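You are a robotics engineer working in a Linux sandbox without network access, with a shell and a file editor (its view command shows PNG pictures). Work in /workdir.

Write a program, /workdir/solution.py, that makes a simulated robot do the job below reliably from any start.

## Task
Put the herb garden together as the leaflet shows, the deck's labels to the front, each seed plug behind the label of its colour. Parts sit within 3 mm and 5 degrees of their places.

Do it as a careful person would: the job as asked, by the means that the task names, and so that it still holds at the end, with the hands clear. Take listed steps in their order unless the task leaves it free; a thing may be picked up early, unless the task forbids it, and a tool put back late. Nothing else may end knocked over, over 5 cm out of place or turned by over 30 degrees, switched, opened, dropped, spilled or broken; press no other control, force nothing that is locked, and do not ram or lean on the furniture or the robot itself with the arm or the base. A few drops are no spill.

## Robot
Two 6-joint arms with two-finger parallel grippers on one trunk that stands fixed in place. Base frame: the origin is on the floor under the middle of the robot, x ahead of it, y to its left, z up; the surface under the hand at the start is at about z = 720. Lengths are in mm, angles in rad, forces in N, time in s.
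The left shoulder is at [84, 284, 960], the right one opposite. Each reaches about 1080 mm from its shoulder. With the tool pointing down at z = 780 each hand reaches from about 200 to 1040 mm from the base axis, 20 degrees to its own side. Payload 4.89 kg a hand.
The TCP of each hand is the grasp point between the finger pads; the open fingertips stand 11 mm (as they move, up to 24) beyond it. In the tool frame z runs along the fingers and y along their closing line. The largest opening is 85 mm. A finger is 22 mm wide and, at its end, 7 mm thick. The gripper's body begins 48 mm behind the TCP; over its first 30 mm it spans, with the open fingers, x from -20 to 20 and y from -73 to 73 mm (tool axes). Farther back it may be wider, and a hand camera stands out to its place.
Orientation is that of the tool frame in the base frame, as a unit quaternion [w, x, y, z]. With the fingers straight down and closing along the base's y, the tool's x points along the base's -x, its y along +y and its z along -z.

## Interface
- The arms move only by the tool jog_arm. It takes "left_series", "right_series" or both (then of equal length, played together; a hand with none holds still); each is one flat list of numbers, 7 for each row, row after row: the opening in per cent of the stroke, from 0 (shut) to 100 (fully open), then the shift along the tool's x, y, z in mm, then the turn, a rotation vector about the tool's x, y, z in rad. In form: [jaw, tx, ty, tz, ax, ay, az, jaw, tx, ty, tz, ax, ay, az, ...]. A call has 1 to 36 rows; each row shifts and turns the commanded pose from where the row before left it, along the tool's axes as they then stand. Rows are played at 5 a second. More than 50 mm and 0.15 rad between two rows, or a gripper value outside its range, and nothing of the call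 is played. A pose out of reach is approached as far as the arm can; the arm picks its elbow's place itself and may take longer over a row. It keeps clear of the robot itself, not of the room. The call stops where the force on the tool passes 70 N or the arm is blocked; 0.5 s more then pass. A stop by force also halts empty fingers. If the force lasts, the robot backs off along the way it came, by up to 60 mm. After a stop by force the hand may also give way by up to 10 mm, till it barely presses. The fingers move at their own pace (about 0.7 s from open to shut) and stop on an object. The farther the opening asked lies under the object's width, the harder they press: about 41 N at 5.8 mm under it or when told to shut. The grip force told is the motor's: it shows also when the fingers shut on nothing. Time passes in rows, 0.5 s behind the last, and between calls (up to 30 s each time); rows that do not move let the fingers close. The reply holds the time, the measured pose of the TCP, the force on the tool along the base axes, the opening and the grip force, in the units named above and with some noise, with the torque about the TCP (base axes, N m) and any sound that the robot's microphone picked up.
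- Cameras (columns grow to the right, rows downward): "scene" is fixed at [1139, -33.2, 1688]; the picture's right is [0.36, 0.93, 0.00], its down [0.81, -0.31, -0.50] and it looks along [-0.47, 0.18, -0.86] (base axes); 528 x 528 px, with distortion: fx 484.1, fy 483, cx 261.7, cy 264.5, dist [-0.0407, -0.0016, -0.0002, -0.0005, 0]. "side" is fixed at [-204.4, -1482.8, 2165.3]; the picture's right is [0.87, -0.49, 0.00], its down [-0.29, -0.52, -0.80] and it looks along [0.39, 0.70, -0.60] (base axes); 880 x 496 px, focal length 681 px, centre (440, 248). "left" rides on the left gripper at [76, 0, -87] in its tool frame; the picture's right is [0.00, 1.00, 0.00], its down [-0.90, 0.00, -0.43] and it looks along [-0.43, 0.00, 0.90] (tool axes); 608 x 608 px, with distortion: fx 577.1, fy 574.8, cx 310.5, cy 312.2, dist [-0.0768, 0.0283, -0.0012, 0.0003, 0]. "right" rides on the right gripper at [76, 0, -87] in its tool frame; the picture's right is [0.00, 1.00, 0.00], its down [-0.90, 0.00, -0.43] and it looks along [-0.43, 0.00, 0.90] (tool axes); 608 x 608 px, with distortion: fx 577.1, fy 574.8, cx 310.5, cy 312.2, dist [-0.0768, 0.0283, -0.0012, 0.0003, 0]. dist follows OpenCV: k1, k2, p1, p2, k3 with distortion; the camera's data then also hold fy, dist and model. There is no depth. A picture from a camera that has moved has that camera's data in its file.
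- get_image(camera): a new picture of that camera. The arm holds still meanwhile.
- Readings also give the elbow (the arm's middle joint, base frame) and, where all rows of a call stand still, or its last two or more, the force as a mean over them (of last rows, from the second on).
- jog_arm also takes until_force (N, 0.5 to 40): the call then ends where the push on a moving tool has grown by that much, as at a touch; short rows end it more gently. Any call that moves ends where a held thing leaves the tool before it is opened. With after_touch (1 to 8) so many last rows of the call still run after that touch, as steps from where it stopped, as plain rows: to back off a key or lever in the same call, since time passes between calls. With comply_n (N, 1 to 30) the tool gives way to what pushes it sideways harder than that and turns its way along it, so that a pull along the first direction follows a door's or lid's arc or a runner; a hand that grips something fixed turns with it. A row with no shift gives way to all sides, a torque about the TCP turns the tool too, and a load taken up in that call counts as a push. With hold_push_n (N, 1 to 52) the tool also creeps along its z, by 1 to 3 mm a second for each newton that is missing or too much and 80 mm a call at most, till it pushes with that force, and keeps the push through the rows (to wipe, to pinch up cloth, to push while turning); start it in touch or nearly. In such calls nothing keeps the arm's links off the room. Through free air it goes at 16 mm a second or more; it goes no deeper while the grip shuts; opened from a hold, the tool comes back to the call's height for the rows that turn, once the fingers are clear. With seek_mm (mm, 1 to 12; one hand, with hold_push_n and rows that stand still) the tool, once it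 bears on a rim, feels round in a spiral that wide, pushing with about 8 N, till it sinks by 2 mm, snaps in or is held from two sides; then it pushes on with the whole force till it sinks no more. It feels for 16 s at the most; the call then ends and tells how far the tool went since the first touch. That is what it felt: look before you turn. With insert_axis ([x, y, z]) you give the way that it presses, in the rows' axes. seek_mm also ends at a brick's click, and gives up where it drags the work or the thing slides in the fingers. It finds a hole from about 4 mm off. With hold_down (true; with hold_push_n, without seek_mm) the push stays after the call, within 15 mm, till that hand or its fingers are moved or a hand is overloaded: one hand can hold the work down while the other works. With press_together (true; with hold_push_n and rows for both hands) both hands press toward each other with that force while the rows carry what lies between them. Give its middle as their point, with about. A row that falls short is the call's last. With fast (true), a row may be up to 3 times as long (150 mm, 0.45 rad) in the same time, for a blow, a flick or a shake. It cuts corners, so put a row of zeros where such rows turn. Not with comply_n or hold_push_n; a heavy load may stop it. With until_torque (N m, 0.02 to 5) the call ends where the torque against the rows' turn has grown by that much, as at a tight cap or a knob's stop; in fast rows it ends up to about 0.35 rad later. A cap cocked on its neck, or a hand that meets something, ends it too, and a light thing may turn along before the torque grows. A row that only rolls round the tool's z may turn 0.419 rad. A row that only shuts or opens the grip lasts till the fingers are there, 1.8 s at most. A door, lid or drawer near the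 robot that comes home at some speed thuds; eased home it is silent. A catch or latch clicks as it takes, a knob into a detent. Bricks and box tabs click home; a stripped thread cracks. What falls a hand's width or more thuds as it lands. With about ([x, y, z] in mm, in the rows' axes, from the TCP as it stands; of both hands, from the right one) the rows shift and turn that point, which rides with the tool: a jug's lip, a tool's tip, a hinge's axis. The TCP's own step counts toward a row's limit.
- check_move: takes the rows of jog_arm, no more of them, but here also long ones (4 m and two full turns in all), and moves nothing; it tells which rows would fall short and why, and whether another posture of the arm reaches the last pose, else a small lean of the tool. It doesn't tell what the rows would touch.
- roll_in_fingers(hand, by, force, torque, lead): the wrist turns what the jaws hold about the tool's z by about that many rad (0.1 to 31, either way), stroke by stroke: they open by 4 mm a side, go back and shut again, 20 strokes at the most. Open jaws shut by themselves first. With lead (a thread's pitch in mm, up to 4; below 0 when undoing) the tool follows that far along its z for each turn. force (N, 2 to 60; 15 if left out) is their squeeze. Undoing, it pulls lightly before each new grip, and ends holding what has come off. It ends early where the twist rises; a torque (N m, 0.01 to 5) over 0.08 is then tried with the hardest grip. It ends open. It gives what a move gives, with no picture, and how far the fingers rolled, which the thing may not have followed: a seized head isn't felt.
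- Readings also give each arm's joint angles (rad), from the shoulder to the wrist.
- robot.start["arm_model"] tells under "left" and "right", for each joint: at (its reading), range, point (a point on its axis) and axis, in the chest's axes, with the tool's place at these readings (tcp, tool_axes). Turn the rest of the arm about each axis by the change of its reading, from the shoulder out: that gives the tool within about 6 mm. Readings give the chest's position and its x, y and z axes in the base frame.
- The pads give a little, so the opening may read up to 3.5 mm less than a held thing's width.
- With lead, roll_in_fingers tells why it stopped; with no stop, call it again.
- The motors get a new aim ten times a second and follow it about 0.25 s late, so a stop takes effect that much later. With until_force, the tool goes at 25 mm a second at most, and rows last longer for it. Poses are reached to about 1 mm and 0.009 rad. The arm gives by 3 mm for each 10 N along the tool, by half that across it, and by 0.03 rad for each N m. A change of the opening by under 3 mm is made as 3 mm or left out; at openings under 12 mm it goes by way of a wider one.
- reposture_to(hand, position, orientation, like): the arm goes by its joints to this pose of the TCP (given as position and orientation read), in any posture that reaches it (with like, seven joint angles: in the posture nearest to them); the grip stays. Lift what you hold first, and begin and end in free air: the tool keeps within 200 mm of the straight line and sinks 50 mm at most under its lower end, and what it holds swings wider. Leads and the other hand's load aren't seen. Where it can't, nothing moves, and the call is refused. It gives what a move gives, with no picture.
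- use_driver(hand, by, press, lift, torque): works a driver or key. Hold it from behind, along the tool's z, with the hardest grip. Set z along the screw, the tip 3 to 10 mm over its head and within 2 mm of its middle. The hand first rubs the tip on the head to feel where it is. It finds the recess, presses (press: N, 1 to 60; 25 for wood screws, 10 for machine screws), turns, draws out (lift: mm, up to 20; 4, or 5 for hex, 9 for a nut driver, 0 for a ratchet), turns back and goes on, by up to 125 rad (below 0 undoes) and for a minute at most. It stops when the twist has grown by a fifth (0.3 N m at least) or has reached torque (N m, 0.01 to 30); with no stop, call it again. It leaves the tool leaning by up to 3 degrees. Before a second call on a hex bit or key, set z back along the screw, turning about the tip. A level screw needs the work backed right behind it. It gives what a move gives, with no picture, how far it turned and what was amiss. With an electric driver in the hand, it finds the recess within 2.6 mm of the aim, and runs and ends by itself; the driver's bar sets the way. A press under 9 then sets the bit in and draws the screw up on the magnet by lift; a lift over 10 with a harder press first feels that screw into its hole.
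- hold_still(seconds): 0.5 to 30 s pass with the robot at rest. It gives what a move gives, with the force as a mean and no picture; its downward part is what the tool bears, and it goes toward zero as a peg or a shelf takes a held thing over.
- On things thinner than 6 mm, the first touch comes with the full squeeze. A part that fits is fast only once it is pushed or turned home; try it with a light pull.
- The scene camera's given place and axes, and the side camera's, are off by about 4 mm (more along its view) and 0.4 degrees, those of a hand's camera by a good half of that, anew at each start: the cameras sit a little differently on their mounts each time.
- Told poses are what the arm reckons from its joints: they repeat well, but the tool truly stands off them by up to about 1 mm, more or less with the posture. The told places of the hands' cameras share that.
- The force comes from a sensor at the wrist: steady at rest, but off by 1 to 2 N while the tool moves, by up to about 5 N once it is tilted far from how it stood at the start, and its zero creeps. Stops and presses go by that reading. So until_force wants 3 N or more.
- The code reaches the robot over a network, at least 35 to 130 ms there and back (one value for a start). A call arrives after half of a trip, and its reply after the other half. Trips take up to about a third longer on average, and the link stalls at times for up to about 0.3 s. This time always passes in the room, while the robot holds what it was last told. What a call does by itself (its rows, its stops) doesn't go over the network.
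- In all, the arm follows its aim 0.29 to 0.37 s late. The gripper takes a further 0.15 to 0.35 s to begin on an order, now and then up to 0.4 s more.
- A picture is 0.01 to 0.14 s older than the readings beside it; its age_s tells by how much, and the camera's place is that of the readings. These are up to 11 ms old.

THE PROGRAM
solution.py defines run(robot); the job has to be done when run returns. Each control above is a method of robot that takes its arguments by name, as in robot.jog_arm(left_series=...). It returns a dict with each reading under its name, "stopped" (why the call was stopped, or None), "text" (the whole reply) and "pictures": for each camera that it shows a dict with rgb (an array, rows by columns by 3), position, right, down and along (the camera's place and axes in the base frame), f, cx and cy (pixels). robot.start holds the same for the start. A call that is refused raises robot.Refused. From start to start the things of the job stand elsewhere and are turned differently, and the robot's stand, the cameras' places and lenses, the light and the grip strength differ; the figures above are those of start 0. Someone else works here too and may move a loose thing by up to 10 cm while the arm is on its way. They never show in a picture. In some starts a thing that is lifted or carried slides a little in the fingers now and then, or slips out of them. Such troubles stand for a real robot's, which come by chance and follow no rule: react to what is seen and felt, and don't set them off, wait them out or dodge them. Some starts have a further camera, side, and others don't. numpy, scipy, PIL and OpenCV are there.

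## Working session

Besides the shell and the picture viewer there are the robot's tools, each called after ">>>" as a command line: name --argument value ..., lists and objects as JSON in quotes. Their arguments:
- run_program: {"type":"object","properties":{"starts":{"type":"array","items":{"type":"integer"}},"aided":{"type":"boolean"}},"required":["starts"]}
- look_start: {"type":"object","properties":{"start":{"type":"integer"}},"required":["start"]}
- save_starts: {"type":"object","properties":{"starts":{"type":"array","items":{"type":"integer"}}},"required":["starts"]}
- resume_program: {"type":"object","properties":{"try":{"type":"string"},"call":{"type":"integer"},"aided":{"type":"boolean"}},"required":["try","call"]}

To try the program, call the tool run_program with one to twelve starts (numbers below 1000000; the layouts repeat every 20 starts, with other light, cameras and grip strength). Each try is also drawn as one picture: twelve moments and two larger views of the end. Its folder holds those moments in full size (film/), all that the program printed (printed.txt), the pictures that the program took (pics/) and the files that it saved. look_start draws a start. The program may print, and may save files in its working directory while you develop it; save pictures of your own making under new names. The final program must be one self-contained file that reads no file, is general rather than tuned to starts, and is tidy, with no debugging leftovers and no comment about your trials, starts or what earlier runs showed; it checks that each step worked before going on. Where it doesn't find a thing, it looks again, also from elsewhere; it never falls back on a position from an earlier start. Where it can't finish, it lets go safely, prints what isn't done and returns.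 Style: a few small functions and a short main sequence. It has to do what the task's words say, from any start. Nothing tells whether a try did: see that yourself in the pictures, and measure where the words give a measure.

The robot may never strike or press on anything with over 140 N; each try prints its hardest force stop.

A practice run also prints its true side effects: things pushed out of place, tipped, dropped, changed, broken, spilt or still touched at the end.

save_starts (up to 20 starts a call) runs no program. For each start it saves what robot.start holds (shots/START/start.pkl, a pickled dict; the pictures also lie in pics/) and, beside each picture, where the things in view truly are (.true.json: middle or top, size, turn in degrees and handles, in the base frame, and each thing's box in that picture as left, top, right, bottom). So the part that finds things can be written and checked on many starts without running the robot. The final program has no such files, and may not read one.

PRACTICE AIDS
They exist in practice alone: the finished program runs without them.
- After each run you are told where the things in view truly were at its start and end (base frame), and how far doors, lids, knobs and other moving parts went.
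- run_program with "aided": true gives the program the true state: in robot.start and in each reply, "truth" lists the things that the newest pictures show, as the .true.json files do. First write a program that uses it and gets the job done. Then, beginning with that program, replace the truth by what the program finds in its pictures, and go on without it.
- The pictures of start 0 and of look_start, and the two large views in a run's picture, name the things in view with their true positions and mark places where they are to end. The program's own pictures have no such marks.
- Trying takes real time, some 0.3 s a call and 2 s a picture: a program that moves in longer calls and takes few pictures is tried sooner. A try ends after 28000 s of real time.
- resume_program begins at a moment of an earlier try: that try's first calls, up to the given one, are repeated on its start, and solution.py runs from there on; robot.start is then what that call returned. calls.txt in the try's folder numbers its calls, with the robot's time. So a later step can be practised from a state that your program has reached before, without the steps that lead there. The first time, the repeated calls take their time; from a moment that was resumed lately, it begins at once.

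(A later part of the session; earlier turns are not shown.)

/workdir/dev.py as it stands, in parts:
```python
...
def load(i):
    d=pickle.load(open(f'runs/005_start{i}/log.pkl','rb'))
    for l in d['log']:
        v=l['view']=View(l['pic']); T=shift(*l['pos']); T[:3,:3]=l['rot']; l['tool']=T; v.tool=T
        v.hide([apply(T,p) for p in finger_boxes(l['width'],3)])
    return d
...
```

```bash
cd /workdir && for s in 232 233; do echo == $s; tail -n 62 runs/032_start$s/calls.txt | tr '\n' ';' | sed 's/ s jog_arm/j/g; s/ s get_image/I/g'; echo; ls runs/032_start$s/pics/*.png | sed 's/.*\///' | sort -n | tail -n 20 | tr '\n' ' '; echo; done; cat mont.py | head -20
python3 - <<'E'
import glob,cv2,json
from mont import mont
ims=[]
for s in (232,233):
    fs=sorted(glob.glob(f'runs/032_start{s}/pics/*.png'),key=lambda f:int(f.split('/')[-1].split('_')[0]))[-24:]
    for f in fs:
        print(s,f.split('/')[-1],[round(x) for x in json.load(open(f[:-4]+'.json'))['position']])
E
```

```text
== 232
461 846.4j;462 849.1j;463 850.7j;464 855.2j;465 855.3I;466 858.3j;467 860.5j;468 862.3j;469 862.4I;470 864.3j;471 865.9j;472 867.3j;473 869.1j;474 870.9j;475 872.3j;476 876.2j;477 879.9j;478 880.0I;479 882.5j;480 882.7I;481 885.7j;482 885.9I;483 888.4j;484 888.5I;485 891.6j;486 891.7I;487 896.4j;488 899.7j;489 899.8I;490 902.3j;491 902.4I;492 905.1j;493 905.3I;494 907.8j;495 907.9I;496 911.2j;497 911.3I;498 920.2j;499 920.4I;500 923.3j;501 925.5j;502 927.3j;503 927.5I;504 929.3j;505 931.4j;506 931.5I;507 936.2j;508 936.4I;509 939.4j;510 939.5I;511 941.7j;512 943.7j;513 943.8I;514 945.4j;515 946.8j;516 949.8j;517 951.4j;518 953.3j;519 957.0j;520 957.1I;521 960.7j;522 962.5j;
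506_left.png 517_left.png 521_left.png 530_right.png 533_right.png 535_right.png 537_right.png 539_right.png 542_left.png 544_left.png 546_left.png 548_left.png 550_left.png 552_left.png 556_left.png 560_left.png 562_left.png 564_left.png 567_left.png 574_left.png 
== 233
440 801.1j;441 801.2I;442 802.7j;443 804.6j;444 804.8I;445 806.3j;446 807.7j;447 811.8j;448 813.6j;449 815.4j;450 817.2j;451 819.8j;452 821.4j;453 824.7j;454 824.8I;455 826.7j;456 828.9j;457 830.6j;458 830.8I;459 832.6j;460 834.6j;461 834.7I;462 839.2j;463 839.3I;464 840.8j;465 842.8j;466 842.9I;467 844.4j;468 845.8j;469 847.2j;470 851.3j;471 853.0j;472 854.8j;473 856.4j;474 858.8j;475 860.4j;476 864.9j;477 865.0I;478 867.9j;479 870.1j;480 871.9j;481 872.0I;482 874.0j;483 876.0j;484 876.1I;485 879.4j;486 879.5I;487 882.5j;488 882.6I;489 884.8j;490 886.8j;491 886.9I;492 888.4j;493 889.8j;494 891.2j;495 893.8j;496 895.6j;497 897.4j;498 901.5j;499 901.6I;500 905.2j;501 907.0j;
465_right.png 469_right.png 471_right.png 483_left.png 487_left.png 490_left.png 493_left.png 496_left.png 506_left.png 510_left.png 513_left.png 515_left.png 518_left.png 530_left.png 534_left.png 537_left.png 539_left.png 541_left.png 544_left.png 553_left.png 
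import sys,cv2,numpy as np
def mont(out,files,cols=3,scale=1.0,rot=True):
    ims=[]
    for f in files:
        im=cv2.imread(f) if isinstance(f,str) else f
        if rot: im=im[::-1,::-1].copy()
        im=cv2.resize(im,None,fx=scale,fy=scale,interpolation=cv2.INTER_CUBIC if scale>=1 else cv2.INTER_AREA)
        if isinstance(f,str): cv2.putText(im,f.split('/')[-1][:-4],(3,14),0,0.5,(0,255,255),1)
        ims.append(im)
    h=max(i.shape[0] for i in ims); w=max(i.shape[1] for i in ims)
    ims=[cv2.copyMakeBorder(i,0,h-i.shape[0],0,w-i.shape[1],0) for i in ims]
    while len(ims)%cols: ims.append(ims[0]*0)
    cv2.imwrite(out,np.vstack([np.hstack(ims[i:i+cols]) for i in range(0,len(ims),cols)]))
if __name__=='__main__':
    mont(sys.argv[1],sys.argv[4:],int(sys.argv[2]),float(sys.argv[3]))
232 494_left.png [589, 450, 1064]
232 498_left.png [587, 448, 976]
232 501_left.png [587, 448, 1036]
232 503_left.png [504, 326, 1077]
232 506_left.png [511, 297, 1057]
232 517_left.png [458, 202, 1103]
232 521_left.png [460, 202, 832]
232 530_right.png [410, -349, 1254]
232 533_right.png [519, -350, 1255]
232 535_right.png [520, -40, 1256]
232 537_right.png [410, -40, 1255]
232 539_right.png [643, 41, 1092]
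232 542_left.png [410, 320, 1256]
232 544_left.png [520, 320, 1255]
232 546_left.png [520, 130, 1255]
232 548_left.png [410, 131, 1255]
232 550_left.png [708, 221, 1099]
232 552_left.png [449, 200, 1103]
232 556_left.png [449, 201, 832]
232 560_left.png [449, 201, 892]
232 562_left.png [718, 104, 1128]
232 564_left.png [647, 343, 1129]
232 567_left.png [612, 201, 1056]
232 574_left.png [461, 131, 1276]
233 445_right.png [519, -405, 843]
233 448_right.png [520, -405, 903]
233 450_right.png [478, 66, 974]
233 461_right.png [360, -480, 933]
233 465_right.png [361, -481, 843]
233 469_right.png [362, -481, 903]
233 471_right.png [477, 10, 972]
233 483_left.png [564, 319, 1065]
233 487_left.png [564, 318, 976]
233 490_left.png [565, 318, 1036]
233 493_left.png [463, 214, 1122]
233 496_left.png [462, 248, 1082]
233 506_left.png [597, 369, 1066]
233 510_left.png [599, 368, 976]
233 513_left.png [599, 367, 1036]
233 515_left.png [461, -106, 1075]
233 518_left.png [462, -77, 1056]
233 530_left.png [307, 111, 1103]
233 534_left.png [306, 114, 831]
233 537_left.png [306, 114, 891]
233 539_left.png [461, 276, 1129]
233 541_left.png [460, 28, 1134]
233 544_left.png [536, 153, 1061]
233 553_left.png [366, 77, 1277]
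```

```bash
cd /workdir && python3 mont.py v/a.png 3 0.75 runs/032_start232/pics/{521,552,560}_left.png runs/032_start233/pics/{137_left,$(ls runs/032_start233/pics | grep -E '^16[0-9]_left.png' | sed -n 2p | sed 's/.png//'),$(ls runs/032_start233/pics | grep -E '^16[0-9]_left.png' | sed -n 4p | sed 's/.png//')}.png; cmp solution.py final_2.py && cmp solution.py runs/032_start240/solution.py && echo final-in-place; python3 tidy.py
```

```text
final-in-place
long: []
words: ['log(self', 'log(self']
unused def run
```

View /workdir/v/a.png

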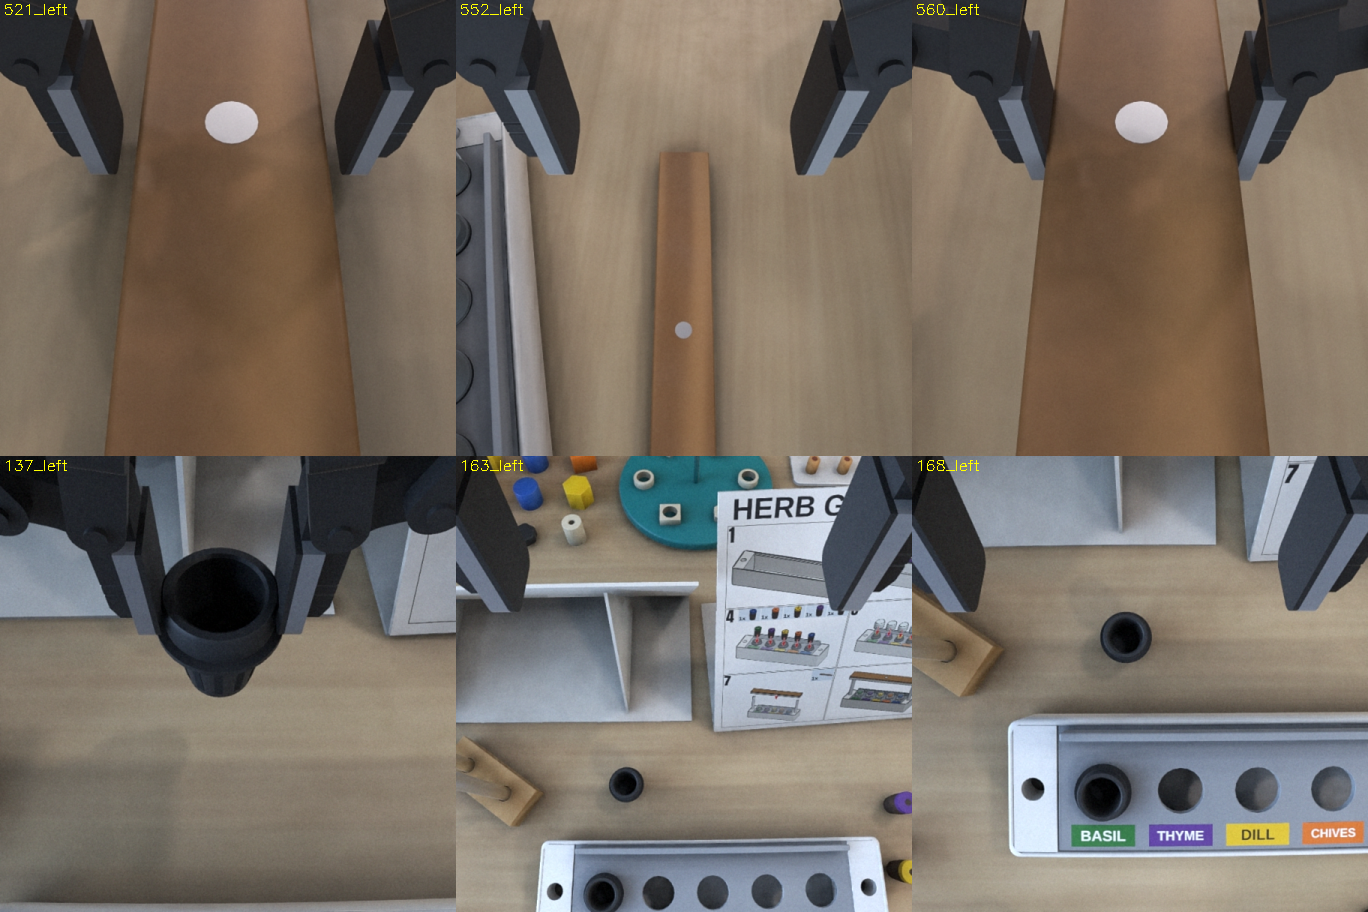

